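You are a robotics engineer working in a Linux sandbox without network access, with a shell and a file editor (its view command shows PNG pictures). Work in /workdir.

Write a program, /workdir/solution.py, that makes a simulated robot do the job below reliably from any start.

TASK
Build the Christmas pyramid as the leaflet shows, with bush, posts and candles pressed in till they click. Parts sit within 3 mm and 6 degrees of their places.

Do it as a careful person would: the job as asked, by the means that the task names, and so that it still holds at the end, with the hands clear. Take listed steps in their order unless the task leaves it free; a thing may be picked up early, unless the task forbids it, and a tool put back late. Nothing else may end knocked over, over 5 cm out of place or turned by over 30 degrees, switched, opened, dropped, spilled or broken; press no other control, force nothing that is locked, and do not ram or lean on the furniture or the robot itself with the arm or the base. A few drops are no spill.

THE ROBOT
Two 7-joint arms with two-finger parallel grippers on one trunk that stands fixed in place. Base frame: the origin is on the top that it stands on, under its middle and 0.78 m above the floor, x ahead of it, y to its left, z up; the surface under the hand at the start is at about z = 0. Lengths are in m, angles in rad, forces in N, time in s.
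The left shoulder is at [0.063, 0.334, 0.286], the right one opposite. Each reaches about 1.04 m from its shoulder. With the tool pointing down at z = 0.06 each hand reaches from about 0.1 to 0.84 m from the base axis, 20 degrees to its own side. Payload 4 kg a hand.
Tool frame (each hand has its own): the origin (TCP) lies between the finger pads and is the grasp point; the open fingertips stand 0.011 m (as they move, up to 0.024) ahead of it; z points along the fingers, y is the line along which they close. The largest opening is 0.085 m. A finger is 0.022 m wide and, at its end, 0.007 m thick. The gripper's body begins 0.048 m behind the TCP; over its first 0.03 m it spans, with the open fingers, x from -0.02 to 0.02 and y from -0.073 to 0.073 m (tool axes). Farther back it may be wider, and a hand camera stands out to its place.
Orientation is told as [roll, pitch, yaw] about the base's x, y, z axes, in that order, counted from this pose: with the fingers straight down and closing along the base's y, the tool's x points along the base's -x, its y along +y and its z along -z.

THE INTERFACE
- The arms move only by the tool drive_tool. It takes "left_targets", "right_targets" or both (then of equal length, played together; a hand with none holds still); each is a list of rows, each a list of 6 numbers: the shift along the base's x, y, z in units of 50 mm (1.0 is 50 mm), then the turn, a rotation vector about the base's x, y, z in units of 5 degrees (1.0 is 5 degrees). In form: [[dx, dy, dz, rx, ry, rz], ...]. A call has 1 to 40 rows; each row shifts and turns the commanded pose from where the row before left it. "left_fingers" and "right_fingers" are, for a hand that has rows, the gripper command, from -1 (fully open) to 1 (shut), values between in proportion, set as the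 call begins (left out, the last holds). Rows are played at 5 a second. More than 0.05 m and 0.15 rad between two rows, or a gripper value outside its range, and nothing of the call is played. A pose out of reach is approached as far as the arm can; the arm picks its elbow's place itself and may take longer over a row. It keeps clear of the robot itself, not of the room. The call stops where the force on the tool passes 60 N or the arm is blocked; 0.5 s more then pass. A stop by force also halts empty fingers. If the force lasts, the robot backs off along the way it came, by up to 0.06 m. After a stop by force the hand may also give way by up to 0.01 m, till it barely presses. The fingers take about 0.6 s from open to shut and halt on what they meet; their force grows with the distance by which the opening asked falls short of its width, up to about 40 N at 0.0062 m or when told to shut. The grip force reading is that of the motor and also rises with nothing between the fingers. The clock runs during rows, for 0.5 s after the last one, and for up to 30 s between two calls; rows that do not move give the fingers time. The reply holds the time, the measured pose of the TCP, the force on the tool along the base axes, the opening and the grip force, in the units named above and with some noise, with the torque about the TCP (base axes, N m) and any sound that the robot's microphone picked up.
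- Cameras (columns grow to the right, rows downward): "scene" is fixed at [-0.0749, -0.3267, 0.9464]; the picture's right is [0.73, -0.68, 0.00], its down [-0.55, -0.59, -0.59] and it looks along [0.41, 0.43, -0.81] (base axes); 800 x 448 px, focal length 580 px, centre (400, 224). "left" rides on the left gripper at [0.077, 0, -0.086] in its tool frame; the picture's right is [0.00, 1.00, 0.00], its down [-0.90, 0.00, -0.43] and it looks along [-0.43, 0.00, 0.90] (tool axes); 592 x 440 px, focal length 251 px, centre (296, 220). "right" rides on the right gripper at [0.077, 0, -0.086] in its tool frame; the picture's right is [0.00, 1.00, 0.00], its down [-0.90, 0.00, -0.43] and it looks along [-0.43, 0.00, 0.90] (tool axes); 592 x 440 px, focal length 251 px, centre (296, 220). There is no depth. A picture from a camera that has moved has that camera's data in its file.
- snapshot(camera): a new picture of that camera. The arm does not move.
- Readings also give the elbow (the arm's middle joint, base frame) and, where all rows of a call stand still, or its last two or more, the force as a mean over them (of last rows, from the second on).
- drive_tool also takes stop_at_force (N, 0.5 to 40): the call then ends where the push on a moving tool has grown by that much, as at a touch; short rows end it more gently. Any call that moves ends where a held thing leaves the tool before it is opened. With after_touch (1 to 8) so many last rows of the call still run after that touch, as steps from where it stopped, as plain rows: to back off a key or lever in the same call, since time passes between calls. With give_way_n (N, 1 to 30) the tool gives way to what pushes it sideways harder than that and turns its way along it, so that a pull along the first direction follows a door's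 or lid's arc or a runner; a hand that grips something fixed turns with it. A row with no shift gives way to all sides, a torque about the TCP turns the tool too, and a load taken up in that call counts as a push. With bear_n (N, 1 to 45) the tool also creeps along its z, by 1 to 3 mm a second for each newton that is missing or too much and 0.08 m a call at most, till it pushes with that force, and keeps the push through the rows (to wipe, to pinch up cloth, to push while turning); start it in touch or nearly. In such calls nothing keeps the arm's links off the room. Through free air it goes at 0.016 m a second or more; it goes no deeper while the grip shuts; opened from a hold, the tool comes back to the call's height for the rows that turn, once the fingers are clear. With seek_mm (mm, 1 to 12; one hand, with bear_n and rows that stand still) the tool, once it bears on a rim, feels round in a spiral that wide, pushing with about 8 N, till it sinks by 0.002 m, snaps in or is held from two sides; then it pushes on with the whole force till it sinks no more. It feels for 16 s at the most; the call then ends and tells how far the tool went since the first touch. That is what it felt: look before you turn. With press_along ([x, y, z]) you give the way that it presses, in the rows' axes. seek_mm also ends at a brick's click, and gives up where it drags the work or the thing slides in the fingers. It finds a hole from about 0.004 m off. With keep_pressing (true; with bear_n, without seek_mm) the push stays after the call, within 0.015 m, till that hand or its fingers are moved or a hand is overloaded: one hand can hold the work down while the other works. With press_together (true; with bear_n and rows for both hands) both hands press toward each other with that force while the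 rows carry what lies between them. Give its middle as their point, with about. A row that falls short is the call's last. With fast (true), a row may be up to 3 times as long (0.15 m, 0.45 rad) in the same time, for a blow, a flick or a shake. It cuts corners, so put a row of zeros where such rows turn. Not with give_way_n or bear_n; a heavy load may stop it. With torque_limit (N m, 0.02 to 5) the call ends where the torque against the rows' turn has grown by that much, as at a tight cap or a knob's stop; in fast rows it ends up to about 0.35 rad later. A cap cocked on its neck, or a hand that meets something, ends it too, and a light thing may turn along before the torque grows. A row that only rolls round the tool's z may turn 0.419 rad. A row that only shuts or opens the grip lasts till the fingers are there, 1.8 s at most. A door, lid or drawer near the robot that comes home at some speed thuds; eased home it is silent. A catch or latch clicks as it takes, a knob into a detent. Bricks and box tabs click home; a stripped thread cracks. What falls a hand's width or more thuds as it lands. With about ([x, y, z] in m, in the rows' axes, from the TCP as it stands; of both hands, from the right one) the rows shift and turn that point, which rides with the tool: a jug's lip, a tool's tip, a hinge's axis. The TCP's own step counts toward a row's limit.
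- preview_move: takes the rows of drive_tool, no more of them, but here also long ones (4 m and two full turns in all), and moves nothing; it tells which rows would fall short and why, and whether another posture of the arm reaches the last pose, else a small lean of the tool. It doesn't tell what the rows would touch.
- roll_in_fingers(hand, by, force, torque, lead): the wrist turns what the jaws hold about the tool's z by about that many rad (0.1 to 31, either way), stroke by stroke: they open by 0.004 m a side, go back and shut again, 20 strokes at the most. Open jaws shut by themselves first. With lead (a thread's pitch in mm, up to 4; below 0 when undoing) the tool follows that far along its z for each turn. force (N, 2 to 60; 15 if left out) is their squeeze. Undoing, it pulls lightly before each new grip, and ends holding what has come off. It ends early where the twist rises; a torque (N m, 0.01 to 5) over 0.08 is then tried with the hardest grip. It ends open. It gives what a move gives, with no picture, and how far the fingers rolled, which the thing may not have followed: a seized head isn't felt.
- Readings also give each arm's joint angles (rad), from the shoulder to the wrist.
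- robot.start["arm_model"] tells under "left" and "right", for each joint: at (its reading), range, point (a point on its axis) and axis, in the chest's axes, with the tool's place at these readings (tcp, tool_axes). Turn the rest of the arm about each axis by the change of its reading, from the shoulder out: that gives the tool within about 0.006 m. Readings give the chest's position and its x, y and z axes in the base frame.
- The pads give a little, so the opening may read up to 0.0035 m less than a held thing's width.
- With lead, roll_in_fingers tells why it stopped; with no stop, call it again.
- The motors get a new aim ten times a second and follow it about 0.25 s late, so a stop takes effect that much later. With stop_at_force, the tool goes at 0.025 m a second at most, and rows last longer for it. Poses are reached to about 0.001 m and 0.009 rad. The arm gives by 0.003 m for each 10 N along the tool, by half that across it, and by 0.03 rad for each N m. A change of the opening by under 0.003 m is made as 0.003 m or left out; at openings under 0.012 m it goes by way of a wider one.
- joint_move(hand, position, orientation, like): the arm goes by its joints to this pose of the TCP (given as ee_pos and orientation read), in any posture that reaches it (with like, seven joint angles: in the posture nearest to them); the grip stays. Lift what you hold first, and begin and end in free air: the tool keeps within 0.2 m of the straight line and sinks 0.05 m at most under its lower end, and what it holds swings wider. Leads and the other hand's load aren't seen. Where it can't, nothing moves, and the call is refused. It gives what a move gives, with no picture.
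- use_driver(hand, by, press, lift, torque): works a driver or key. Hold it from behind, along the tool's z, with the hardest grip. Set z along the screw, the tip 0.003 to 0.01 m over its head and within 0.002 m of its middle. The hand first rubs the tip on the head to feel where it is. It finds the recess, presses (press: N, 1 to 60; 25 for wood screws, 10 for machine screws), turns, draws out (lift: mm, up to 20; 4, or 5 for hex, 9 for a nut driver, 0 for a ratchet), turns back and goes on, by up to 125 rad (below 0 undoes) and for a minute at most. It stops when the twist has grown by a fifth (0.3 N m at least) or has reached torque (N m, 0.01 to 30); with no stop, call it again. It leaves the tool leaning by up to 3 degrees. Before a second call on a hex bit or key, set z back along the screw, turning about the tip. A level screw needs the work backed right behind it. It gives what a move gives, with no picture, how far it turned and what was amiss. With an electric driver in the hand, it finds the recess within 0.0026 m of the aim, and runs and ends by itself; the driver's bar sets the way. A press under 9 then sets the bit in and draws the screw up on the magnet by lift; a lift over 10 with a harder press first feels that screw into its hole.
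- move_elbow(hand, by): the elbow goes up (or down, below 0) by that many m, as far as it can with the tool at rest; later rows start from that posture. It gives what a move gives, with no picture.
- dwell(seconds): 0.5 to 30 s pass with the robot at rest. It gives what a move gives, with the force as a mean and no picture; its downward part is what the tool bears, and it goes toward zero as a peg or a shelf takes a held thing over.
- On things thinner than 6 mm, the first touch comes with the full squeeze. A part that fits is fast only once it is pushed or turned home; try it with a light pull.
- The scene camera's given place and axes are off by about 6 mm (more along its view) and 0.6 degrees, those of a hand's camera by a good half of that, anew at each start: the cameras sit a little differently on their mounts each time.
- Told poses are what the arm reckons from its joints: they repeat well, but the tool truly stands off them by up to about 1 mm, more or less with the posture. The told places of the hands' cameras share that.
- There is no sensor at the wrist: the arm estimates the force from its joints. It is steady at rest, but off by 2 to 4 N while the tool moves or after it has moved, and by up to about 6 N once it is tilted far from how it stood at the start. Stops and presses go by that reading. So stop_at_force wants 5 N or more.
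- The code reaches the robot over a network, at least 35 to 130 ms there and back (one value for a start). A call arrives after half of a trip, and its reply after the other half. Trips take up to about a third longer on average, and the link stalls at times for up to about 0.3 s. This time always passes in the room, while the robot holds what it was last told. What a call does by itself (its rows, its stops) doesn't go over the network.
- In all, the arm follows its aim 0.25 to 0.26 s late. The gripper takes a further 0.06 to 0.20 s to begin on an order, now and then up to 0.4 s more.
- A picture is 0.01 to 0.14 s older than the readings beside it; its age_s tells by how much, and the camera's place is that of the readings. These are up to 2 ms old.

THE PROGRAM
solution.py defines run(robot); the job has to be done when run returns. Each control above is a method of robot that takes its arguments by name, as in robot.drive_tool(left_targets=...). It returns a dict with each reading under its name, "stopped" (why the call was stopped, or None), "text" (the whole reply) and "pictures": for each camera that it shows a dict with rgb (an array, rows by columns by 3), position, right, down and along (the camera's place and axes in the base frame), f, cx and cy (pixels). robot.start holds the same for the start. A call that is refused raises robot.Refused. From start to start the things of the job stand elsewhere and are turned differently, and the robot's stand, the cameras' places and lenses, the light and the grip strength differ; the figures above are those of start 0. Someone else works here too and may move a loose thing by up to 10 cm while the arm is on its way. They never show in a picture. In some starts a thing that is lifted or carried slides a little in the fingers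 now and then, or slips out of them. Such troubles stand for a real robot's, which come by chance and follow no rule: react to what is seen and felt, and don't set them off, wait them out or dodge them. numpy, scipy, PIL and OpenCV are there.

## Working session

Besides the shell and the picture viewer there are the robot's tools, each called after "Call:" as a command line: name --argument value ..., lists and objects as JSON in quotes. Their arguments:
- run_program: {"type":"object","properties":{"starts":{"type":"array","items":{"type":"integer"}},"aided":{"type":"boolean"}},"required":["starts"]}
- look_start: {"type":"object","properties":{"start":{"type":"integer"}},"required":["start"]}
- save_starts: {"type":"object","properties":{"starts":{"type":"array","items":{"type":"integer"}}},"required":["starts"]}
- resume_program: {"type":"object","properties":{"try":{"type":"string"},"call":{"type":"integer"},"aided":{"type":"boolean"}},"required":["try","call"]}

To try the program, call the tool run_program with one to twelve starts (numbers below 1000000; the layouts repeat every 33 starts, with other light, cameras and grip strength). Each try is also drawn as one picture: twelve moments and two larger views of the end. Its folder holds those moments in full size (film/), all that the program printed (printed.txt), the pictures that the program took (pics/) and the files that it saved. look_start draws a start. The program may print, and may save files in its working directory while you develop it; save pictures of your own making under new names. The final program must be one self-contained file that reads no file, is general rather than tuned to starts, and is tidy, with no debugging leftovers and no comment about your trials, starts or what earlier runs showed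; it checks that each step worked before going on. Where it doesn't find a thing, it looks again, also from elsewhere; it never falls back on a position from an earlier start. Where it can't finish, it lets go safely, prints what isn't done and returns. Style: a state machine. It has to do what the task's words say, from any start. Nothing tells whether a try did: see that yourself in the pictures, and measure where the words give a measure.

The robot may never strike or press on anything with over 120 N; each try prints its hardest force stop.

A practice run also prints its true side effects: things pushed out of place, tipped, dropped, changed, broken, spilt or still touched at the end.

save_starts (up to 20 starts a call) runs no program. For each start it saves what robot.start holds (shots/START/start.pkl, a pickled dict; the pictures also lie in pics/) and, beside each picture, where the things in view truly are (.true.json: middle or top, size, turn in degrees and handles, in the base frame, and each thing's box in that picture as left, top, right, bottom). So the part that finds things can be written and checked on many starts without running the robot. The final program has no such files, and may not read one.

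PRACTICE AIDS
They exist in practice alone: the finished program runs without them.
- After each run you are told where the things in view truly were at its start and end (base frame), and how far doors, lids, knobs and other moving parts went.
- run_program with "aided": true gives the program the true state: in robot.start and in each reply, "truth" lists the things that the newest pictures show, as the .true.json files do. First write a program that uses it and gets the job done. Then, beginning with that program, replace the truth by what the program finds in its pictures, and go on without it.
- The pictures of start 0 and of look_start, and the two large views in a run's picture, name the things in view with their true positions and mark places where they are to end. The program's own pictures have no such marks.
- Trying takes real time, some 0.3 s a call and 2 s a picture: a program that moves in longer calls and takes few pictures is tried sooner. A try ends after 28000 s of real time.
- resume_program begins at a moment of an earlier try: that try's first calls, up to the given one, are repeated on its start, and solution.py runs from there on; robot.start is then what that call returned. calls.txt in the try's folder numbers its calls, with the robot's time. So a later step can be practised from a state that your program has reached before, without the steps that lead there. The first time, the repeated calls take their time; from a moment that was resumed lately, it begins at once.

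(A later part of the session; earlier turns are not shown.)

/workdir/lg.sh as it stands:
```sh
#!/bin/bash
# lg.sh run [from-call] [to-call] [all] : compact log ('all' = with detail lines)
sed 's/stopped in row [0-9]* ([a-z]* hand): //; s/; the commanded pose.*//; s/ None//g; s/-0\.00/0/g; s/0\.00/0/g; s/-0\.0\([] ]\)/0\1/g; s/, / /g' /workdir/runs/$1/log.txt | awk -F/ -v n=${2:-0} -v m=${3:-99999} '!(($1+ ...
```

```bash
cd /workdir; W=200 ./lg.sh 018_start0 0 200 all | grep -v 'sink\|-- ' | head -90
```

```text
11/27 foot (0.65 0.12)
25/54 calibrated left 7 [-0.3 -3.9 -0.7 -0.3 0.3 -0.2] [360.9 120.7 7.1 0.0 -0.1 0.1] [0.01 -0.01 0] 0.78
50/95 calibrated right 7 [4.9 -0.9 1.8 -0.1 -0.3 -0.1] [360.5 120.1 9.4 0.0 -0.1 0.0] [-0.03 -0.03 0] 0.63
50/95 ~foot 0.65 2782.62 [360.9 120.7 7.0 0.0 -0.1 0.0]
50/95 found turntable (0.66 0.16) ((498 -240 9 0 0 81))
50/95 found hub (0.61) ((456 271 7 0 0 60))
50/95 found beam (0.64 0.51) ((127 129 1 -6 2 112))
50/95 found post (0.59 0.52 0.22) ((472 -9 8 0 0 -14) (471 -70 8 0 0 -3))
50/95 found spindle (0.59 0.26) ((471 -130 8 0 0 -2))
50/95 found candle (0.73 0.71 0.70 0.63 0.24) ((336 -45 6 0 0 1) (336 -110 8 0 0 0) (336 -175 8 0 0 0) (336 -240 8 0 0 0))
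50/95 found spruce (0.56 0.56 0.55) ((189 -123 10 0 0 0) (403 -32 7 0 0 0) (426 -76 8 0 0 0))
50/95 found vane (0.84 0.83 0.82 0.80 0.80 0.77 0.40) ((476 543 -1 -32 10 -33) (205 350 6 -2 3 0) (136 584 -3 -32 10 -18) (126 433 -3 -24 4 9) (365 350 6 -2 3 0) (365 417 5 -1 3 0))
50/95 found bush (0.82 0.20) ((307 280 6 0 0 4))
50/95 found vane holder (0.76 0.72 0.70 0.67 0.53 0.48 0.44) 
50/95 ~cost 1.79 0.05 1.74
50/95 PLAN bush right seat 0 cost 0.05 1.74 grasp (0 0 35 0 0 0) take (307 280 41 0 0 -41) 36 put (361 121 62 0 0 -45) 36
53/129 ~close 0.83 58.58 moved [-0.2 0.5 6.2 1.3 1.2 0] (truth [-0.72 -1.00 -2.62] -42.00 0)
55/131 ~close 0.73 159.29 moved [0.0 0 3.2 0.0 0 -2.5] (truth [-0.49 -0.83 0.43] -42.00 0)
58/136 ~grasped 19.90 of 19.80 [0.03 -0.08 -0.15 0.11 -0.04 0.07] [-1.00 -2.70 -0.90]
60/137 grip 0.81 57.93 [0.55 0.93 0.65 0.46 -1.93 0] slid 0.87 [-0.38 1.10 1.98 0.94 -2.02 0.01] (truth [-1.50 -0.15 1.37] -42.00 1)
63/141 ~grip 0.83 58.84 [0.12 -0.19 0.08 0.06 -0.31 0] slid 0.84 [0 -0.21 0.25 0.05 -0.33 0] (truth [-1.76 0.34 2.28] -46.00 2)
63/141 foot 0.04 439.27 [362.1 121.9 7.0 0.0 -0.1 -0.1]
66/144 ~grip 0.82 57.92 [0.12 -0.13 -0.07 0.22 -0.17 0.01] slid 0.84 [0.20 -0.11 -0.19 0.31 -0.17 0.01] (truth [-1.41 0.32 2.24] -46.00 2)
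66/144 foot 0.04 930.20 [362.3 121.8 6.8 0.0 -0.1 -0.1]
66/144 REPLAN 0 1.21 (293 118 65 1 2 -46)
68/147 ~grip 0.87 57.92 [-0.18 0.09 -0.02 0.18 -0.05 0.01] slid 0.87 [0.12 0.17 -0.38 0.38 -0.16 0.01] (truth [-1.68 0.49 2.49] -46.00 2)
68/147 ~foot 0.72 436.29 [294.2 118.6 8.2 -0.1 0 -1.1]
72/151 ~grip 0.80 58.88 [-0.31 -0.24 -0.26 -0.02 0.31 0] slid 0.82 [-0.02 -0.28 -0.67 -0.11 0.30 -0.02] (truth [-1.61 -0.02 2.76] -46.00 2)
72/151 ~foot 0.69 933.30 [294.2 118.5 8.2 -0.1 0 -1.0]
73/152 ~  miss [-0.26 0.12 0]
76/155   in 12.03 hop [0 0] left 8.03 off [0.5 0.2 6.5]
77/155   truth (truth [-1.61 0.29 1.76] -47.00 2)
81/159   in 12.03 hop [1.10 0] left 4.93 off [1.3 -0.7 3.4]
83/161 ~  ! drive_tool snap
84/162 ~  pressed True [1.10 -0.76 -1.77]
87/166 ~seat? bush 0 True 0.73 67.56 [-0.15 0.18 1.00 -1.41 -1.21 0.01] (truth [0.23 -0.99 0.30] -47.00 0)
87/166 FITTED bush 0 (truth [-0.16 -0.52 1.29] -47.00 0) askew 0
87/166 ~cost 0.08 0.06 0.02
87/166 PLAN spindle right seat 0 cost 0.06 0.02 grasp (0 0 129 0 0 0) take (471 -130 137 0 0 -92) 23 put (294 119 160 0 0 -46) 23
92/173 ~close 0.60 101.17 moved [0.5 0.1 1.4 0 0.1 3.8] (truth [-1.27 0.30 -0.31] -90 0)
94/175 ~close 0.67 305.89 moved [0.3 -0.1 0 0.1 0 10.9] (truth [-0.90 0.11 1.06] -90 0)
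97/179 ~grasped 8.10 of 7.10 [0.32 0.40 0.13 -0.17 0.20 0.34] [-0.30 -1.10 -1.20]
99/181 grip 0.58 162.30 [2.07 0.66 0.24 0.02 -0.93 0] slid 0.71 [8.5 1.3 1.7 0.4 -4.7 0] (truth [-0.81 0.24 1.57] -90 1)
99/181 REPLAN 0 0.06 (301 113 161 0 5 -31)
102/187 ~grip 0.71 140.76 [0.17 -0.36 0.15 -0.06 -0.29 -0.01] slid 0.72 [-0.73 -0.41 -2.83 -0.12 0.88 -0.01] (truth [2.5 -3.1 2.1] -29.00 4)
102/187 ~foot 0.65 537.57 [294.5 118.5 8.4 0 0 -1.1]
105/190 ~grip 0.72 139.24 [0.51 -0.12 -0.18 0.03 -0.57 0] slid 0.73 [1.4 -0.1 -4.6 0.0 -0.1 0.0] (truth [2.73 -2.78 2.31] -29.00 4)
105/190 ~foot 0.66 1079.45 [294.4 118.5 8.5 0 0 -1.1]
106/191 ~  miss [-0.85 1.04 0]
107/192 ~  miss [0.06 0.16 0]
110/195   in 23.60 hop [0 0] left 19.80 off [-0.2 -0.2 18.3]
111/195   truth (truth [2.03 -2.58 2.21] -29.00 4)
114/198   in 23.60 hop [1.10 0] left 19.80 off [0.3 0.2 18.3]
117/201   in 23.60 hop [-1.10 0] left 19.60 off [-1.6 0.5 18.1]
120/205   in 23.60 hop [0 1.10] left 19.60 off [-1.2 1.7 18.2]
124/209   in 23.60 hop [0 -1.10] left 19.80 off [-1.2 -0.2 18.4]
127/212   in 23.60 hop [0.78 0.78] left 19.60 off [-0.5 2.3 18.2]
131/216   in 23.60 hop [-0.78 -0.78] left 19.40 off [-2.1 0.3 18.0]
134/219   in 23.60 hop [-0.78 0.78] left 19.50 off [-1.8 1.8 18.1]
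137/222   in 23.60 hop [0.78 -0.78] left 19.50 off [-0.4 0.4 18.1]
137/222 FAILED INSERT the spindle does not go in
138/223 REPLAN 0 0.02 (301 113 161 0 5 -31)
142/227 ~grip 0.69 140.23 [0.63 -0.22 0.06 -0.05 -0.52 -0.01] slid 0.70 [0.72 -0.22 0.30 -0.05 -0.61 -0.01] (truth [2.7 -3.3 2.6] -29.00 4)
142/227 ~foot 0.66 1048.43 [294.5 118.4 8.4 -0.1 0 -1.1]
145/230 ~grip 0.70 143.62 [0.58 -0.10 -0.20 -0.09 -0.45 -0.01] slid 0.73 [1.6 0 -4.6 -0.1 -0.1 0] (truth [3.1 -3.2 2.1] -29.00 4)
145/230 ~foot 0.66 1591.08 [294.4 118.5 8.4 -0.1 -0.1 -1.0]
146/231 ~  miss [0.02 -0.59 0]
147/232 ~  miss [-0.28 1.11 0]
148/233 ~  miss [-0.18 -0.29 0]
151/236   in 23.88 hop [0 0] left 19.58 off [-0.4 0.4 18.1]
152/236   truth (truth [2.98 -2.90 2.54] -29.00 4)
156/240   in 23.88 hop [1.10 0] left 19.78 off [0.7 1.2 18.3]
159/243   in 23.88 hop [-1.10 0] left 19.68 off [-1.1 1.0 18.2]
162/246   in 23.88 hop [0 1.10] left 19.78 off [0.2 2.4 18.3]
166/250   in 23.88 hop [0 -1.10] left 19.48 off [0.1 -0.1 18.0]
169/253   in 23.88 hop [0.78 0.78] left 19.88 off [0.7 1.8 18.4]
172/256   in 23.88 hop [-0.78 -0.78] left 19.78 off [-0.6 0.0 18.3]
175/260   in 23.88 hop [-0.78 0.78] left 19.68 off [-0.7 1.7 18.2]
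179/264   in 23.88 hop [0.78 -0.78] left 19.48 off [1.0 -0.2 18.0]
182/267   in 23.88 hop [2.10 0] left 19.48 off [2.0 0.9 18.0]
185/270   in 23.88 hop [1.82 1.05] left 19.78 off [1.7 2.0 18.3]
188/273   in 23.88 hop [1.05 1.82] left 19.98 off [1.4 2.6 18.5]
192/277   in 23.88 hop [0 2.10] left 19.78 off [0.5 3.1 18.3]
195/280   in 23.88 hop [-1.05 1.82] left 19.69 off [-1.3 2.9 18.2]
198/283   in 23.88 hop [-1.82 1.05] left 19.79 off [-1.8 2.1 18.3]
```

```bash
cd /workdir; for s in 7 12; do echo == $s; W=190 ./lg.sh 018_start$s 0 2000 all | grep -v 'sink\|-- \|hop \[[^0]\|hop \[0[^ ]\|hop \[0 [^0]\|miss \|cost [0-9.]* [0-9.]* [0-9.]*$\|RECOVER no place\|~foot\|found' | head -70; done
```

```text
== 7
11/25 foot (0.70)
25/49 calibrated left 7 [-1.3 -3.4 -0.9 0.0 0.1 0.3] [361.1 -79.4 8.7 0.0 0 0.1] [-0.04 -0.04 0] 0.73
50/93 calibrated right 7 [1.0 -2.3 -6.7 0.7 -0.3 0] [360.4 -79.5 8.6 0.1 0 0] [-0.02 -0.02 0] 0.80
50/93 PLAN bush right seat 0 cost 0.06 1.75 grasp (0 0 35 0 0 0) take (268 102 43 -3 1 -86) 36 put (361 -79 63 0 0 -45) 36
53/127 ~close 0.97 64.58 moved [0.6 -0.8 3.7 -0.6 -0.4 -0.9] (truth [0.05 -0.05 -1.92] -168.00 0)
55/130 ~close 0.87 156.20 moved [0.88 0.68 0.82 2.77 -1.43 0.09] (truth [-0.59 -0.12 0.96] -168.00 0)
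58/134 ~grasped 0 of 19.80 [-0.54 0.17 0.03 -0.12 -0.15 0.05] [2.00 1.30 0.30]
58/134 FAILED GRASP the fingers missed the bush
60/138 PLAN bush right seat 0 cost 0.06 1.73 grasp (0 0 35 0 0 0) take (267 102 44 0 0 -116) 36 put (361 -79 63 0 0 -120) 36
63/144 close 0.01 78.69 moved [-0.88 -0.72 0.02 -0.01 0.02 0.06] (truth [-85.3 -21.2 0.9] -168.00 0)
63/144 FAILED APPROACH the bush is not where it was
71/164 PLAN bush right seat 0 cost 0.06 1.74 grasp (0 0 35 0 0 0) take (181 83 44 0 0 -35) 36 put (360 -80 63 0 0 -60) 36
74/172 ~close 0.98 64.57 moved [-0.56 0.66 2.85 1.61 1.71 -0.43] (truth [0.09 -1.02 -1.92] -168.00 0)
76/174 ~close 0.87 163.62 moved [-0.05 0.23 0.14 0.04 -0.02 -2.77] (truth [0.02 -0.83 0.78] -168.00 0)
79/179 ~grasped 19.30 of 19.80 [0.18 -0.04 -0.29 0.13 -0.11 0.12] [1.50 2.50 -0.40]
81/180 ~grip 0.94 56.00 [0.29 0.58 0.32 -0.02 -1.59 0] slid 0.95 [-0.24 0.62 1.09 0.01 -1.68 0] (truth [-0.76 -0.32 0.68] -168.00 0)
82/183   ! joint_move stopped (right hand): the held thing left the tool
83/184 FAILED ALIGN the bush slipped out
92/212 PLAN bush right seat 0 cost 0.33 1.08 grasp (4 0 40 0 12 0) take (357 -41 68 0 12 -90) 36 put (362 -84 68 0 12 -75) 36
95/219 ~close 0.97 65.28 moved [-2.1 0.3 3.1 -0.3 6.6 -0.4] (truth [-0.61 -0.40 -2.25] 176.00 0)
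97/221 ~close 0.87 160.51 moved [-0.04 0.29 0.19 0.01 0 0.20] (truth [-0.52 0.37 0.55] 176.00 0)
100/226 ~grasped 19.90 of 19.80 [-0.16 0.56 0.04 0.03 -0.08 -0.15] [1.50 2.50 -1.50]
102/227 grip 0.85 57.00 [0.47 1.26 0.02 1.10 -0.89 0.24] slid 0.91 [0.81 1.73 -0.23 2.14 -1.29 0.40] (truth [-1.22 -0.36 0.63] 175.00 3)
104/230 ~grip 0.90 58.14 [-0.31 -0.31 -0.06 0.41 -0.05 0.10] slid 0.91 [-0.29 -0.26 -0.09 0.62 -0.06 0.14] (truth [-1.40 0.50 0.41] -169.00 2)
107/232 ~grip 0.94 58.16 [-0.04 -0.40 -0.02 0.33 0.22 0.08] slid 0.94 [-0.03 -0.36 -0.06 0.50 0.28 0.12] (truth [-0.84 -0.42 0.44] -169.00 1)
113/238 ~  in 12.33 hop [0 0] left 3.73 off [0.24 0.28 2.22]
115/240 ~  ! drive_tool snap
116/241 ~  pressed True [-0.29 0.41 -0.16]
119/244 ~seat? bush 0 True 0.94 63.19 [0.11 -0.09 0.78 -1.21 -0.06 0.01] (truth [-0.90 -0.30 0.62] -171.00 0)
119/244 FITTED bush 0 (truth [-0.81 -0.15 1.40] -171.00 0) askew 0
119/244 PLAN spindle right seat 0 cost 0.04 0.03 grasp (0 0 129 0 0 0) take (471 -330 138 0 0 -84) 23 put (361 -80 160 0 0 -60) 23
124/251 ~close 0.69 78.32 moved [-0.15 0.21 0.93 -0.10 0.34 -0.07] (truth [-1.09 0.13 -0.23] -90 0)
126/253 ~close 0.70 283.21 moved [0.3 0.2 0.5 0 0 -17.8] (truth [-0.91 -0.01 0.17] -90 0)
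129/258 ~grasped 8.10 of 7.10 [0.13 -0.41 -0.49 -0.11 0.04 0.07] [1.10 2.50 0]
131/259 grip 0.69 160.47 [1.54 0.35 0.30 0.04 -0.58 0] slid 0.75 [6.1 0.6 0.8 0.2 -3.2 0] (truth [-0.71 -1.22 0.27] -90 0)
131/259 REPLAN 0 0.07 (365 -85 161 0 3 -45)
135/266 ~grip 0.74 149.27 [0.16 -0.01 -0.14 0 -0.37 0] slid 0.77 [1.5 0 6.4 0.0 -2.5 0.0] (truth [1.92 -2.53 0.87] -50 4)
138/269 grip 0.71 151.32 [0.20 0.17 -0.26 0.04 -0.23 0] slid 0.77 [2.25 0.18 2.15 0.05 -1.90 0] (truth [1.8 -3.0 -0.2] -51.00 4)
145/276   in 24.42 hop [0 0] left 19.62 off [0.2 -0.6 18.1]
146/276   truth (truth [2.2 -3.6 2.8] -51.00 6)
171/301 FAILED INSERT the spindle does not go in
172/303 REPLAN 0 0.02 (366 -86 163 0 5 -45)
176/306 ~grip 0.73 138.91 [-0.11 -0.29 -0.10 0.02 0.38 0] slid 0.76 [3.1 -0.3 2.2 0.0 -1.8 0.0] (truth [3.3 -3.3 2.6] -51.00 6)
179/309 ~grip 0.78 137.16 [0.42 -0.23 -0.04 -0.07 -0.14 -0.01] slid 0.78 [0.51 -0.23 -0.13 -0.07 -0.17 -0.01] (truth [2.9 -4.1 3.3] -51.00 6)
184/315   in 24.54 hop [0 0] left 19.14 off [0.2 -0.1 17.6]
185/315   truth (truth [2.3 -3.6 3.4] -51.00 6)
250/381 FAILED INSERT the spindle does not go in
251/382 REPLAN 0 0.05 (362 -89 163 0 5 -75)
255/386 ~grip 0.78 143.31 [0.43 0.07 0.08 -0.07 1.16 0] slid 0.80 [0.55 0.07 -1.40 -0.07 1.40 -0.01] (truth [0.5 -5.1 5.1] -82.00 8)
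258/389 ~grip 0.77 140.49 [0.75 -0.01 0.18 -0.08 0.86 -0.01] slid 0.80 [0.8 0.0 -5.6 -0.1 2.2 0] (truth [0.8 -5.4 4.3] -82.00 7)
266/397   in 24.64 hop [0 0] left 17.04 off [0.2 0.0 15.6]
267/397   truth (truth [0.7 -5.7 4.9] -82.00 6)
333/464 FAILED INSERT the spindle does not go in
334/466 REPLAN 0 0.06 (358 -88 164 0 4 -105)
338/470 grip 0.73 144.06 [0.87 0.09 0.21 -0.11 1.21 -0.01] slid 0.80 [6.2 0.1 0.9 -0.1 -1.8 0] (truth [-2.3 -4.5 5.3] -113.00 7)
341/473 ~grip 0.78 120.96 [0 0.28 -0.14 0.04 -0.21 0.01] slid 0.79 [1.54 0.22 1.96 -0.02 -1.44 0] (truth [-3.1 -8.1 5.1] -112.00 9)
349/481   in 24.40 hop [0 0] left 16.70 off [0.1 0.0 15.2]
350/481   truth (truth [-2.8 -8.5 4.7] -112.00 10)
414/547 FAILED INSERT the spindle does not go in
== 12
11/25 foot (0.76 0.12)
25/49 calibrated left 7 [-2.1 0.4 -4.3 -0.3 0 0.1] [360.6 -80.3 9.2 0 0 0] [-0.04 -0.01 0] 0.79
50/92 calibrated right 7 [-1.2 -5.3 3.8 -0.2 0.0 -0.2] [360.7 -80.5 8.3 0.0 -0.1 0] [0.02 0.03 0] 0.74
50/92 PLAN bush right seat 0 cost 0.06 1.75 grasp (0 0 35 0 0 0) take (329 60 44 0 0 -60) 36 put (361 -81 64 0 0 -45) 36
53/127 ~close 0.96 62.31 moved [-1.1 -0.6 1.9 -4.2 0.6 -1.6] (truth [-0.34 -0.33 -0.91] 121.00 0)
55/128 ~close 0.77 166.07 moved [-0.75 -0.48 -0.22 -2.77 -0.66 -0.31] (truth [-0.27 -0.18 1.17] 121.00 0)
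58/133 ~grasped 20 of 19.80 [-0.65 0.17 0.08 -0.09 -0.29 0.08] [-0.10 2.30 2.00]
59/134   ! drive_tool the held thing left the tool
60/136 FAILED GRASP the bush slipped out
69/162 PLAN bush right seat 0 cost 0.04 1.74 grasp (0 0 35 0 0 0) take (331 62 43 0 0 -58) 36 put (360 -80 63 0 0 -60) 36
72/169 ~close 0.96 63.48 moved [-1.2 -0.7 2.3 -3.2 1.6 -0.3] (truth [0.25 0.15 -0.97] 122.00 0)
74/171 ~close 0.79 167.01 moved [-0.66 -0.52 0.20 -1.79 -0.36 0.42] (truth [0.20 0.34 1.06] 122.00 0)
77/175 ~grasped 20 of 19.80 [0.21 -0.25 0.92 0.21 -0.03 -0.13] [-1.30 0.40 1.10]
79/177 grip 0.79 59.00 [1.27 0.25 0.84 -0.88 -1.84 -0.01] slid 0.86 [-0.07 0.19 2.52 -1.11 -1.61 -0.04] (truth [-0.35 -0.26 -0.40] 122.00 0)
82/181 ~grip 0.90 60.99 [-0.02 -0.07 0.11 -0.43 -0.07 -0.01] slid 0.90 [-0.22 -0.13 0.34 -0.61 0.01 -0.02] (truth [-1.00 0.16 2.30] 120 2)
85/183 ~grip 0.86 60 [-0.01 -0.08 -0.03 -0.29 0.51 -0.01] slid 0.86 [0.04 -0.13 -0.13 -0.43 0.58 -0.01] (truth [-0.74 0.48 1.26] 120 2)
93/192 ~  in 12.83 hop [0 0] left 2.03 off [0.60 0.08 0.54]
96/194 ~  ! drive_tool snap
97/195 ~  pressed True [0.33 0.03 -2.86]
100/199 ~seat? bush 0 True 0.82 69.27 [0.08 0.01 0.92 -1.24 -0.75 0.01] (truth [-0.55 -0.43 0.78] 121.00 0)
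100/199 FITTED bush 0 (truth [-0.62 -0.17 1.70] 121.00 0) askew 0
100/199 PLAN spindle right seat 0 cost 0.06 0.01 grasp (0 0 129 0 0 0) take (471 -331 137 0 0 -114) 23 put (360 -80 160 0 0 -60) 23
104/205 ~close 0.73 147.51 moved [-0.2 -0.1 6.1 0.5 0.1 -10.7] (truth [0 0.1 -5.2] -90 0)
106/207 ~close 0.68 353.12 moved [-0.2 0.0 -0.2 -0.1 0 -12.6] (truth [-1.08 0.38 1.14] -90 0)
109/211 ~grasped 8.00 of 7.10 [0.55 -0.49 0.14 0 0.02 -0.05] [-1.10 1.70 1.50]
111/213 grip 0.70 156.59 [0.97 1.02 -0.05 0.06 -0.38 0] slid 0.77 [6.8 1.1 -0.4 0.1 -3.5 0] (truth [-1.29 0.18 0.68] -90 0)
111/213 REPLAN 0 0.07 (364 -85 159 0 3 -45)
115/220 ~grip 0.65 153.42 [-0.13 -0.61 -0.09 0.08 -0.58 0] slid 0.66 [-0.9 -0.6 7.2 0.1 -1.8 0.0] (truth [2.5 -3.1 0.6] -21.00 3)
118/223 ~grip 0.71 154.97 [0.13 -0.45 -0.18 0.02 -0.21 0] slid 0.72 [-0.6 -0.4 -3.8 0.1 1.0 0.0] (truth [1.9 -3.6 -0.4] -21.00 4)
124/230   in 25.22 hop [0 0] left 22.61 off [-0.3 0.0 21.1]
125/230   truth (truth [2.5 -3.4 0.1] -21.00 4)
154/259 FAILED INSERT the spindle does not go in
155/260 REPLAN 0 0.01 (364 -85 159 0 4 -45)
159/264 ~grip 0.64 185.27 [-0.16 -0.20 -0.07 0.40 0.02 0.02] slid 0.64 [4.3 -0.3 1.6 0.4 -2.9 0.0] (truth [2.2 -3.2 -0.2] -20 4)
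162/267 grip 0.62 185.34 [-0.44 -0.32 -0.15 0.40 0.04 0.02] slid 0.67 [3.2 -0.4 2.2 0.4 -2.6 0.0] (truth [1.97 -2.62 0.08] -20 4)
167/272   in 24.82 hop [0 0] left 20.22 off [0.2 0.4 18.7]
168/272   truth (truth [3.6 -4.7 2.4] -20 6)
233/339 FAILED INSERT the spindle does not go in
234/340 REPLAN 0 0.05 (361 -90 161 1 6 -75)
238/344 ~grip 0.75 142.26 [0.23 -0.16 -0.12 -0.55 0.26 -0.06] slid 0.78 [-2.4 -0.2 -3.3 -0.5 2.5 0] (truth [1.2 -6.3 0.4] -49.00 6)
241/347 ~grip 0.75 144.13 [-0.18 -0.20 0.06 -0.54 0.51 -0.06] slid 0.77 [-0.6 -0.2 -4.0 -0.5 1.7 -0.1] (truth [1.1 -5.8 0.4] -50 6)
247/353   in 24.80 hop [0 0] left 21.70 off [0.5 -0.2 20.2]
248/353   truth (truth [0.4 -6.1 0.6] -49.00 6)
315/421 FAILED INSERT the spindle does not go in
316/423 REPLAN 0 0.06 (357 -90 161 0 6 -105)
321/428 ~grip 0.76 139.57 [0.02 0.14 -0.21 -0.53 -0.67 -0.06] slid 0.78 [0.17 0.14 -1.49 -0.53 -0.48 -0.06] (truth [-2.3 -5.5 1.4] -79.00 5)
324/431 ~grip 0.74 139.95 [0.03 0.01 -0.30 -0.54 -0.47 -0.06] slid 0.77 [-0.1 0.0 -4.6 -0.5 0.6 0] (truth [-2.2 -5.5 0.8] -79.00 6)
329/437   in 24.61 hop [0 0] left 21.01 off [0.4 0.2 19.5]
330/437   truth (truth [-2.5 -5.8 1.5] -79.00 6)
361/469 ~seat? spindle 0 True 0.58 179.61 [-0.38 -0.87 0.85 -0.10 0.10 -0.01] (truth [-1.7 -4.3 0.2] -79.00 0)
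361/469 FITTED spindle 0 (truth [-1.9 -5.1 1.0] -79.00 0) askew 0
361/469 PLAN turntable right seat 0 cost 3.10 1.25 grasp (15 0 34 0 50 0) take (237 -402 42 0 50 50) 36 put (368 -95 90 0 50 -60) 36
366/484 ~close 0.85 294.63 moved [-0.61 0.77 1.49 -0.06 -0.01 0.04] (truth [0.12 0.34 -0.16] -100 0)
368/485 ~close 0.85 542.99 moved [-0.55 0.86 1.54 -0.08 0.01 0.11] (truth [0.16 0.23 -0.20] -100 0)
371/490 ~grasped 20 of 20 [0.02 0.45 0.33 -0.13 0 -0.07] [-1.30 0.10 -2.20]
373/491 ~grip 0.86 323.49 [0.27 0.37 1.71 -0.09 0.21 -0.18] slid 0.86 [0.15 0.39 1.91 -0.08 0.17 -0.19] (truth [0.83 0.15 0.44] -100 0)
375/495 detour the right hand has no clear way
382/516 ~grip 0.84 322.47 [-1.66 1.66 0.74 2.13 1.59 -2.16] slid 0.84 [-1.80 1.60 0.85 2.07 1.67 -2.32] (truth [-0.32 -0.57 0.14] 153.00 1)
382/516 ~spindle 0.58 129.40 [358.3 -87.1 31.1 -0.3 0.0 0.4] (truth [-0.41 -0.34 0.89] -79.00 0)
382/516 REPLAN 0 1.39 (364 -100 92 -1 48 -63)
386/521 ~grip 0.84 323.48 [-1.82 1.46 0.40 2.19 1.58 -2.09] slid 0.85 [-1.98 1.48 0.48 2.25 1.71 -2.16] (truth [-0.54 -0.19 0.88] 150 0)
386/521 ~spindle 0.58 132.31 [358.2 -87.4 31.3 -0.4 0.1 0.4] (truth [-0.32 -0.17 0.72] -79.00 0)
388/524 ~grip 0.48 326.48 [-1.65 0.55 -0.02 -0.30 1.58 -0.16] slid 0.50 [0.87 -0.58 2.29 0.19 -1.78 -2.74] (truth [-0.80 -0.59 -0.11] 153.00 0)
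388/524 ~spindle 0.59 131.19 [358.2 -87.5 31.4 -0.4 0.0 0.3] (truth [-0.34 -0.13 0.61] -79.00 0)
393/529 ~  in 11.00 hop [0 0] left -0.40 off [-0.4 1.6 143.4]
398/534 ~  in 20.50 hop [0 0] left 0.30 off [-0.1 1.6 123.2]
427/562 ~  in 124.68 hop [0 0] left 1.77 off [0.43 0 0.32]
430/565 turntable 0.82 259.66 [358.3 -87.1 56.7 0.3 0.9 -53.8] (truth [-0.33 -0.70 0.31] 156.00 1)
430/565 ~seat? turntable 0 True 0.82 258.58 [-0.18 0.16 0.41 0.57 1.22 0] (truth [-0.34 -0.69 0.20] 156.00 1)
430/565 FITTED turntable 0 (truth [-0.33 -0.70 0.31] 156.00 1) askew 0
```

```bash
cd /workdir; for s in 12; do echo == $s; W=190 ./lg.sh 018_start$s 430 2000 all | grep -v 'sink\|-- \|hop \[[^0]\|hop \[0[^ ]\|hop \[0 [^0]\|miss \|cost [0-9.]* [0-9.]* [0-9.]*$\|RECOVER no place\|~foot\|found' | head -75; done
```

```text
== 12
430/565 turntable 0.82 259.66 [358.3 -87.1 56.7 0.3 0.9 -53.8] (truth [-0.33 -0.70 0.31] 156.00 1)
430/565 ~seat? turntable 0 True 0.82 258.58 [-0.18 0.16 0.41 0.57 1.22 0] (truth [-0.34 -0.69 0.20] 156.00 1)
430/565 FITTED turntable 0 (truth [-0.33 -0.70 0.31] 156.00 1) askew 0
430/565 PLAN spruce right seat 1 cost 0.07 1.25 grasp (4 0 43 0 12 0) take (430 -454 51 0 12 -90) 38 put (373 -51 106 0 11 96) 38
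435/576 close 0.54 116.00 moved [0.1 0.4 5.0 -0.1 -0.1 0] (truth [-1.5 0.7 -4.1] -75.00 0)
437/577 close 0.50 218.11 moved [-0.79 0.37 0.90 0.01 -0.01 -0.02] (truth [-1.38 -0.20 -0.10] -75.00 0)
440/582 ~grasped 22.10 of 22.40 [0.21 -0.38 -0.27 0.05 0.11 -0.23] [-1.30 -0.30 1.20]
442/583 ~grip 0.72 80.86 [0.60 1.21 -0.30 0.94 -0.31 0.20] slid 0.75 [1.55 1.22 -1.31 1.05 -0.90 0.26] (truth [-1.47 -0.55 -0.51] -75.00 1)
446/602 ~grip 0.74 80.90 [1.48 1.11 -0.14 0.99 0.08 0.21] slid 0.76 [2.43 1.13 -1.14 1.08 -0.50 0.22] (truth [0.73 1.10 -0.23] 111.00 1)
446/602 ~turntable 0.87 360.69 [357.6 -87.8 56.2 0.1 -0.1 -54.0] (truth [0.39 0.85 0.81] 156.00 0)
449/605 ~grip 0.67 80.74 [1.68 0.77 -0.11 0.77 -0.65 0.17] slid 0.70 [3.1 0.8 -1.6 0.9 -1.6 0.1] (truth [0.39 0.78 -0.55] 112.00 0)
449/605 ~turntable 0.85 683.51 [357.6 -87.9 56.1 0.0 -0.2 -54.0] (truth [0.44 0.92 0.93] 156.00 0)
456/613 ~  in 10.67 hop [0 0] left 1.77 off [0.13 0.07 0.27]
459/616 ~turntable 0.82 320.44 [357.9 -87.9 56.3 -0.9 -1.0 -54.3] (truth [0.04 0.59 0.66] 156.00 1)
459/616 ~seat? spruce 1 True 0.65 102.46 [0.16 -0.32 0.75 -0.09 0.33 0] (truth [0.17 0.76 -0.31] 110 1)
459/616 FITTED spruce 1 (truth [0.17 0.76 -0.31] 110 1) askew 0
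459/616 PLAN spruce right seat 0 cost 0.22 1.38 grasp (4 0 43 0 12 0) take (401 -281 51 0 12 120) 38 put (379 -120 106 0 11 -84) 38
464/629 ~close 0.58 115.00 moved [0.2 1.0 4.9 -0.3 0.5 0] (truth [0.4 0.4 -4.2] -90 0)
466/630 ~close 0.57 213.11 moved [-0.26 0.70 0.65 0 -0.02 0.01] (truth [-0.40 0.85 0.04] -90 0)
469/635 ~grasped 22.30 of 22.40 [-1.29 -0.17 0.09 -0.09 0.22 -0.33] [-1.50 0.30 0.20]
471/636 ~grip 0.69 81.97 [-0.82 0.82 -0.67 0.37 -0.02 0.08] slid 0.73 [0.13 0.82 -1.71 0.33 -0.63 0.06] (truth [0.06 1.73 -0.24] -90 0)
474/648 ~grip 0.67 83.83 [-2.13 0.87 -0.62 0.13 2.37 0.03] slid 0.69 [0.2 0.9 -3.2 0 -0.2 -0.1] (truth [-0.67 -1.23 -0.76] 64.00 2)
474/648 ~turntable 0.85 341.42 [358.9 -87.2 56.2 -1.0 -0.7 -54.3] (truth [-1.06 -0.09 0.78] 156.00 1)
477/652 ~grip 0.68 84.82 [-2.27 0.97 -0.70 0.42 2.14 0.09] slid 0.70 [-1.95 1.00 -1.11 0.42 2.02 0.04] (truth [-0.65 -0.82 -1.29] 63.00 1)
477/652 ~turntable 0.83 610.63 [358.9 -87.2 56.2 -1.3 -0.9 -54.3] (truth [-1.05 -0.19 0.77] 156.00 1)
483/658 ~  in 10.57 hop [0 0] left 1.66 off [-0.22 -0.27 0.16]
486/661 ~turntable 0.81 273.65 [359.2 -86.6 56.6 -1.2 0.5 -55.2] (truth [-1.51 -0.40 0.39] 155.00 1)
486/661 ~seat? spruce 0 True 0.70 103.73 [0.17 0.23 0.71 -0.09 -0.07 0] (truth [-0.86 0.04 -0.01] 64.00 1)
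486/661 FITTED spruce 0 (truth [-0.86 0.04 -0.01] 64.00 1) askew 0
486/661 PLAN spruce right seat 2 cost 0.85 1.08 grasp (4 0 43 0 12 0) take (401 -229 51 0 12 121) 32 put (321 -88 106 1 11 155) 38
491/679 ~close 0.57 116.00 moved [0.4 1.1 5.0 -0.2 0.5 0] (truth [0.4 0.4 -4.1] -90 0)
493/681 ~close 0.58 212.57 moved [-0.14 0.75 0.84 0.01 -0.03 0.01] (truth [-0.30 0.78 0] -90 0)
496/686 ~grasped 22.10 of 22.40 [0.62 -1.33 0.23 0.13 -0.05 -0.03] [-1.70 -0.20 2.20]
498/687 grip 0.62 84.00 [0.77 0.47 -0.27 -0.42 0.09 -0.09] slid 0.67 [2.18 0.47 -1.74 -0.67 -0.76 -0.14] (truth [0.16 1.49 -0.53] -90 1)
502/696 ~grip 0.74 81.98 [-0.15 0.24 0.04 -0.16 0.11 -0.04] slid 0.76 [-0.57 0.26 0.51 -0.26 0.37 -0.06] (truth [-1.03 1.46 -1.43] -56.00 1)
502/696 ~turntable 0.83 297.39 [358.5 -87.7 56.7 -1.0 0.6 -55.1] (truth [-0.76 0.71 0.35] 155.00 1)
505/699 ~grip 0.79 84.00 [-0.80 0.45 -0.12 0.27 1.60 0.05] slid 0.79 [-0.84 0.46 -0.08 0.29 1.72 0.06] (truth [-1.26 1.53 -2.17] -58.00 3)
505/699 ~turntable 0.82 506.58 [358.4 -87.8 56.6 -1.1 0.6 -55.1] (truth [-0.75 0.82 0.42] 155.00 1)
513/708 ~  in 10.04 hop [0 0] left 2.53 off [-0.31 -0.24 1.04]
516/711 ~turntable 0.74 215.07 [359.1 -87.8 56.9 -0.1 0.3 -56.2] (truth [-0.16 0.90 0.09] 154.00 0)
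516/711 ~seat? spruce 2 True 0.72 102.50 [0.05 -0.13 0.43 -0.19 0.50 0] (truth [-0.48 0.68 -0.45] -58.00 0)
516/711 FITTED spruce 2 (truth [-0.48 0.68 -0.45] -58.00 0) askew 3.65
516/711 SQUARE -3.65
524/721 ~turntable 0.74 214.31 [359.1 -88.3 57.0 0 0.2 -59.7] (truth [-0.14 1.34 0.03] 150 0)
524/721 ~seat? spruce 2 True 0.74 102.47 [-0.57 0.30 0.39 -0.31 0.57 0] (truth [-0.45 1.13 -0.41] -61.00 0)
524/721 FITTED spruce 2 (truth [-0.45 1.13 -0.41] -61.00 0) askew 0.10
524/721 PLAN post right seat 0 cost 0.06 0.03 grasp (0 0 109 0 0 0) take (471 -211 118 0 0 126) 31 put (358 -20 137 0 0 150) 31
529/728 ~close 0.68 114.12 moved [0.43 0.12 0.09 -0.11 -0.02 -0.54] (truth [-0.43 0.72 0.63] -90 0)
531/730 ~close 0.68 304.60 moved [0.4 0.1 0 -0.1 0 -6.8] (truth [-0.47 0.70 0.76] -90 0)
534/735 ~grasped 16.30 of 15.00 [0.24 -0.33 -0.82 0.19 0.05 -0.22] [-2.00 1.00 1.90]
536/736 grip 0.61 144.38 [0.61 0.83 0.15 0.20 -0.23 0] slid 0.67 [5.6 0.7 -8.2 0.1 -1.4 0] (truth [-0.44 1.33 0.52] -90 0)
536/736 REPLAN 0 0.05 (354 -17 130 0 2 150)
539/742 ~grip 0.70 137.44 [0.02 0.65 -0.23 -0.01 0.07 0] slid 0.72 [2.31 0.62 2.77 -0.07 -2.26 0.01] (truth [-4.2 3.5 -7.9] -66.00 1)
542/746 FAILED ALIGN the right hand ended 4 mm and 0 degrees short
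543/747 REPLAN 0 0.01 (354 -16 129 0 1 150)
547/751 ~grip 0.66 142.21 [-1.13 0.18 -0.01 -0.08 0.78 0] slid 0.67 [2.29 0.11 1.94 -0.19 -1.65 -0.01] (truth [-3.8 2.9 -6.7] -66.00 2)
551/755 ~grip 0.61 145.37 [-1.21 0.46 0.29 -0.37 0.76 -0.01] slid 0.64 [1.12 0.34 0.42 -0.41 -1.20 -0.01] (truth [-2.9 3.3 -6.4] -66.00 1)
558/762   in 13.90 hop [0 0] left 11.70 off [-0.4 1.2 10.2]
559/762   truth (truth [-2.91 2.64 1.96] -61.00 1)
620/824 FAILED INSERT the post does not go in
621/826 REPLAN 0 0.08 (357 -16 129 0 1 120)
626/832 grip 0.52 135.82 [-0.43 0.05 -0.47 -0.10 -0.83 0] slid 0.68 [2.8 0.1 -7.1 0.0 -2.0 0] (truth [-1.3 4.0 3.2] -91.00 1)
626/832 REPLAN 0 0.12 (355 -13 122 0 4 120)
630/837 ~grip 0.69 117.57 [0.34 -0.01 -0.29 0.03 -0.23 0] slid 0.69 [-0.70 -0.01 -1.84 0.03 1.01 0] (truth [-2.3 5.8 -4.7] -91.00 4)
633/840 grip 0.62 119.68 [0.32 -0.04 -0.22 0.02 0.02 0] slid 0.67 [-1.35 -0.12 -1.10 -0.06 1.60 0] (truth [-2.8 5.9 -3.9] -91.00 5)
640/847   in 14.80 hop [0 0] left 9.40 off [-0.7 1.2 7.9]
641/847   truth (truth [-1.2 4.5 -5.0] -91.00 4)
703/911 FAILED INSERT the post does not go in
704/912 REPLAN 1 0.13 (362 -151 121 0 2 60)
710/921 ~grip 0.59 125.20 [-0.25 -0.50 0.24 0.35 1.30 0.01] slid 0.61 [-1.97 -0.49 2.39 0.27 2.73 0.01] (truth [2.7 3.4 -5.0] -151.00 4)
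713/924 ~grip 0.63 125.33 [-0.10 -0.16 0.22 0.26 1.47 0.01] slid 0.67 [-1.57 -0.11 1.94 0.28 2.45 0.01] (truth [2.5 4.1 -4.6] -150 3)
720/931   in 14.63 hop [0 0] left 8.93 off [0.0 0.0 7.4]
721/931   truth (truth [2.6 3.8 -4.8] -151.00 4)
730/941 ~  ! drive_tool snap
783/995 FAILED INSERT the post does not go in
```

```bash
cd /workdir; for s in 3; do echo == $s; W=170 ./lg.sh 018_start$s 50 2000 all | grep -v 'sink\|-- \|hop \[[^0]\|hop \[0[^ ]\|hop \[0 [^0]\|miss \|cost [0-9.]* [0-9.]* [0-9.]*$\|RECOVER no place\|~foot\|found\|~close\|~grasped\|~grip\|~seat\|~turntable\|~hub\|~spindle' | head -120; done
```

```text
== 3
51/96 calibrated right 7 [-2.47 -1.35 -0.33 0.52 -0.16 0.21] [358.7 119.5 9.0 0 0 0.1] [0.06 0.02 0] 0.78
51/96 PLAN bush right seat 0 cost 0.05 1.74 grasp (0 0 35 0 0 0) take (350 261 44 0 0 -79) 36 put (360 120 63 0 0 -90) 36
74/154 ~  in 12.29 hop [0 0] left 3.79 off [0.32 0.02 2.29]
77/157 ~  ! drive_tool snap
78/158 ~  pressed True [0.39 1.20 -2.21]
81/161 FITTED bush 0 (truth [1.29 0.47 0.78] -52.00 0) askew 0
81/161 PLAN spindle right seat 0 cost 0.05 0.02 grasp (0 0 129 0 0 0) take (469 -130 138 0 0 -144) 23 put (359 120 161 0 0 -90) 23
92/176 grip 0.66 161.57 [0.97 -0.04 0.14 -0.03 -0.18 0] slid 0.76 [8.2 0 -2.0 0.0 -3.7 0] (truth [0.85 -0.70 -0.32] -90 0)
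92/176 REPLAN 0 0.05 (359 112 158 0 4 -90)
105/193   in 24.09 hop [0 0] left 23.69 off [0.5 0.2 22.2]
106/193   truth (truth [0.7 -4.3 -3.1] -35.00 4)
132/221 FITTED spindle 0 (truth [0.16 -2.80 0.11] -36.00 0) askew 0
132/221 PLAN turntable right seat 0 cost 0.44 1.57 grasp (-13 0 36 0 -42 0) take (436 -240 46 0 -42 -122) 30 put (352 108 93 0 -42 60) 30
146/243 detour the right hand has no clear way
160/266 ~  in 11.00 hop [0 0] left -0.10 off [-0.3 -0.3 142.5]
165/271 ~  in 20.50 hop [0 0] left 0.50 off [-0.1 0.5 122.5]
194/301 ~  in 123.96 hop [0 0] left 1.36 off [-0.14 0.56 -0.14]
197/304 FITTED turntable 0 (truth [1.89 -0.59 0.18] -89.00 0) askew 0
197/304 PLAN spruce right seat 2 cost 0.31 0.84 grasp (-7 0 41 0 -25 0) take (223 -132 51 0 -25 -135) 38 put (377 80 104 0 -25 106) 38
198/310 detour the right hand has no clear way
223/354 ~  in 10.75 hop [0 0] left 1.15 off [0.15 -0.03 -0.34]
226/357 FITTED spruce 2 (truth [2.12 0.47 -1.28] 77.00 1) askew 0
226/357 PLAN spruce right seat 1 cost 0.30 0.82 grasp (4 0 43 0 12 0) take (401 -81 51 0 12 120) 38 put (319 118 106 -1 11 150) 38
252/396 ~  in 10.81 hop [0 0] left 1.70 off [-0.11 0.18 0.20]
255/399 FITTED spruce 1 (truth [1.13 0.22 -0.87] -60 1) askew 0
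255/399 PLAN spruce right seat 0 cost 0.49 1.09 grasp (4 0 43 0 12 0) take (401 -29 51 0 12 120) 38 put (376 150 106 -1 11 90) 38
279/436 ~  in 11.20 hop [0 0] left 1.69 off [-0.27 0.89 0.20]
282/439 FITTED spruce 0 (truth [1.77 0.38 -1.28] -121.00 0) askew -1.50
282/439 PLAN post right seat 0 cost 0.05 0.03 grasp (0 0 109 0 0 0) take (470 -10 118 0 0 91) 31 put (358 185 138 0 0 105) 31
308/471 ~  in 14.26 hop [0 0] left 3.26 off [0.40 0.25 1.76]
310/473 ~  ! drive_tool snap
311/474 ~  pressed True [-0.05 0.87 0.56]
314/477 FITTED post 0 (truth [1.31 0.18 0.48] -76.00 0) askew 0
314/477 PLAN post right seat 1 cost 0.06 0.20 grasp (0 0 109 0 0 0) take (469 -70 118 0 0 75) 31 put (358 49 138 0 0 -150) 31
340/514 ~  in 13.82 hop [0 0] left 4.02 off [0.66 0.24 2.52]
343/517 ~  ! drive_tool snap
344/518 ~  pressed True [1.72 1.71 1.13]
347/521 FITTED post 1 (truth [0.4 136.2 0.7] -76.00 0) askew 0
347/521 PLAN beam right seat 0 cost 1.66 0.27 grasp (0 0 27 0 0 0) take (76 179 25 0 0 79) 42 put (358 117 188 0 0 -90) 42
370/565 ~  in 11.00 hop [0 0] left -0.10 off [0.1 -0.7 38.8]
375/571 ~  in 20.50 hop [0 0] left 0 off [0.3 -0.6 18.3]
382/578 ~  in 19.71 hop [0 0] left 1.41 off [0.14 -0.23 -0.09]
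385/581 FITTED beam 0 (truth [0.71 0.27 0.47] 90 0) askew 0
385/581 PLAN candle right seat 2 cost 0.08 0.08 grasp (-4 0 66 0 -12 0) take (337 -108 76 0 -12 -142) 29 put (286 173 95 0 -12 -45) 29
404/609 grip 0.66 69.24 [-0.62 0.40 -0.34 -0.49 0.13 0.10] slid 0.76 [3.2 0.4 -4.1 -0.5 -2.2 0.1] 
411/617   in 16.76 hop [0 0] left 7.36 off [0.9 0.2 5.9]
412/617   truth 
437/645 FAILED INSERT the candle does not go in
438/646 REPLAN 2 0.30 (289 170 91 -1 -9 1)
453/665   in 15.49 hop [0 0] left 6.59 off [0 -0.2 5.1]
454/665   truth 
465/677   pressed False [0.3 0.8 4.6]
468/680 FITTED candle 2  askew 0
475/690 ~  ! drive_tool snap
476/691   top press True [-0.3 0.1 -5.1]
477/692 PLAN candle right seat 0 cost 0.08 0.06 grasp (4 0 66 0 12 0) take (337 -47 76 0 12 -25) 29 put (431 170 95 0 12 -30) 29
489/709 grip 0.71 41.87 [0.04 0.35 -0.09 0.08 -0.14 0.02] slid 0.78 [-2.0 0.6 1.5 0.7 6.1 0.2] 
489/709 REPLAN 1 0.41 (430 62 97 1 6 -14)
491/712 grip 0.46 55.22 [-0.36 -0.21 -0.02 0.31 1.11 0.03] slid 0.71 [4.6 -0.5 -4.3 -0.5 -7.3 0] 
491/712 REPLAN 1 0.05 (433 61 92 0 13 -30)
502/724 ~  in 15.55 hop [0 0] left 6.45 off [0.3 0.1 5.0]
504/726 ~  ! drive_tool snap
505/727 ~  pressed True [-0.9 0.9 3.8]
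508/730 FITTED candle 1  askew 0
508/730 PLAN candle right seat 0 cost 0.10 0.06 grasp (4 0 66 0 12 0) take (337 -177 75 0 12 -27) 29 put (430 170 95 0 12 -30) 29
519/745 grip 0.70 44.06 [-0.02 0.44 -0.09 0.53 0.05 0.11] slid 0.77 [-2.1 0.8 1.5 1.6 6.7 0.3] 
519/745 REPLAN 0 0.61 (429 172 97 2 5 1)
523/753 grip 0.47 56.65 [0.28 -0.07 0.12 0.07 0.83 0.01] slid 0.56 [-0.7 0.1 1.9 -0.1 -5.4 0] 
523/753 REPLAN 0 0.06 (430 171 99 1 11 1)
525/755 grip 0.64 44.97 [-0.09 -0.06 -0.12 -0.40 0.50 -0.07] slid 0.68 [3.3 -0.1 -3.5 -0.4 -0.8 -0.1] 
536/767 ~  in 15.01 hop [0 0] left 3.31 off [0.40 0.27 1.81]
539/770 ~  ! drive_tool snap
540/771 ~  pressed True [0.23 0.34 0.40]
543/775 FITTED candle 0  askew 0
543/775 PLAN candle right seat 3 cost 0.19 0.14 grasp (-4 0 66 0 -12 0) take (334 -236 75 0 -12 -78) 29 put (286 63 95 0 -12 -14) 29
565/804 ~  in 15.42 hop [0 0] left 4.12 off [0.19 0.79 2.62]
567/806 ~  ! drive_tool snap
568/807 ~  pressed True [0.05 0.68 1.43]
571/810 FITTED candle 3  askew 0
571/810 PLAN hub right seat 0 cost 0.13 0.67 grasp (-4 0 50 0 -12 0) take (451 270 58 0 -12 0) 33 put (355 117 233 0 -12 0) 33
600/848 ~  in 28.36 hop [0 0] left 1.76 off [0.12 1.07 0.26]
603/851 FITTED hub 0 (truth [0.73 0.50 0.28] -90 0) askew 0
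603/851 PLAN vane right seat 3 cost 2.41 1.04 grasp (14 0 41 0 0 180) take (221 351 49 2 -3 -180) 24 put (325 118 231 0 0 0) 24
628/900 ~  in 16.12 hop [0 0] left 1.52 off [-0.15 0.22 0.02]
631/903 FITTED vane 3 (truth [0.68 0.30 0.04] 90 8) askew 0
631/903 PLAN vane left seat cost 1.41 0.53 grasp (14 0 41 0 0 0) take (381 483 50 -2 3 1) 24 put (221 -115 45 -32 11 -113) 24
643/933 grip 0.70 72.41 [0.30 -0.59 -0.17 0.56 -0.71 -0.39] slid 0.75 [0.58 -0.45 -0.69 0.85 -0.59 -0.50] (truth [0.84 -0.42 0.10] -90 2)
652/950 PLAN vane left seat 5 cost 0.15 1.19 grasp (14 0 41 0 0 0) take (221 -115 45 -32 11 -113) 24 put (374 88 232 1 -1 -60) 24
667/969 grip 0.77 71.25 [0.14 -0.36 -0.24 -0.28 -0.09 -0.04] slid 0.82 [0.86 -0.55 -0.93 -0.55 0.16 0.11] (truth [-0.22 -1.03 -0.49] -151.00 2)
676/979 ~  in 16.23 hop [0 0] left 1.93 off [0.09 -0.49 0.45]
679/982 FITTED vane 5 (truth [-0.38 0.09 -0.21] -150 7) askew 0
679/982 PLAN vane left seat 4 cost 0.57 1.24 grasp (14 0 41 0 0 0) take (157 558 33 -31 10 45) 18 put (341 86 230 0 2 -120) 24
689/1000 grip 0.66 72.08 [-0.26 0.18 -0.01 -0.17 0.05 0] slid 0.71 [-1.19 0.41 1.81 -0.44 -0.68 0.20] (truth [0.87 0.85 -0.60] -40 33)
693/1011 grip 0.72 71.68 [-0.60 -0.32 -0.26 -0.20 -0.28 -0.27] slid 0.83 [-0.89 -0.57 -1.97 -0.27 1.18 0.27] (truth [0 0.81 0.98] 150 2)
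696/1014 grip 0.67 67.78 [1.31 -0.23 -0.21 0.36 -0.60 -0.37] slid 0.71 [1.87 -0.19 -1.30 0.39 -0.30 -0.59] (truth [-0.86 -1.32 -0.30] 151.00 1)
703/1022 ~  in 17.41 hop [0 0] left 2.70 off [0.16 -0.22 1.23]
706/1026 FITTED vane 4 (truth [-0.92 -1.16 -0.46] 150 8) askew 0
706/1026 PLAN vane left seat 1 cost 0.38 0.95 grasp (24 0 39 0 25 0) take (230 415 47 -1 28 0) 24 put (380 153 232 0 22 60) 24
718/1042 grip 0.64 40.85 [0.14 -0.43 0.26 0.09 -0.83 -0.24] slid 0.91 [4.9 -0.3 3.1 0.2 -17.8 -0.2] (truth [0.25 0.01 -0.05] -91.00 2)
718/1042 REPLAN 1 0.79 (383 158 231 0 40 60)
725/1066 grip 0.76 20 [0.79 -0.01 -0.16 -0.01 0.45 0] slid 0.85 [-0.3 -0.1 -0.7 0 4.4 0.0] (truth [-0.1 -1.4 -7.4] -30 14)
725/1066 foot 0.49 41.59 [359.3 118.0 10.2 -0.1 0.0 1.0]
725/1066 REPLAN 1 0.37 (381 156 230 0 35 60)
727/1068 grip 0.81 20 [0.14 0.14 -0.25 -0.02 0.11 0.07] slid 0.89 [3.2 0.2 -1.9 0 -5.1 0.1] (truth [-0.4 -0.4 -6.4] -31.00 9)
727/1068 foot 0.54 67.17 [359.5 117.5 10.0 -0.1 0.0 0.5]
727/1068 REPLAN 1 0.71 (382 158 227 0 40 60)
729/1069 foot 0.49 44.81 [359.0 117.6 10.2 -0.1 0.0 0.9]
732/1073 grip 0.74 20 [0.08 0.36 -0.05 -0.09 0.16 0.19] slid 0.80 [7.0 0.4 -4.2 -0.1 -10.9 0.2] (truth [-0.6 -1.9 -11.4] -30 14)
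732/1073 FAILED ALIGN no place to put the vane
871/1221   ! drive_tool thud
```

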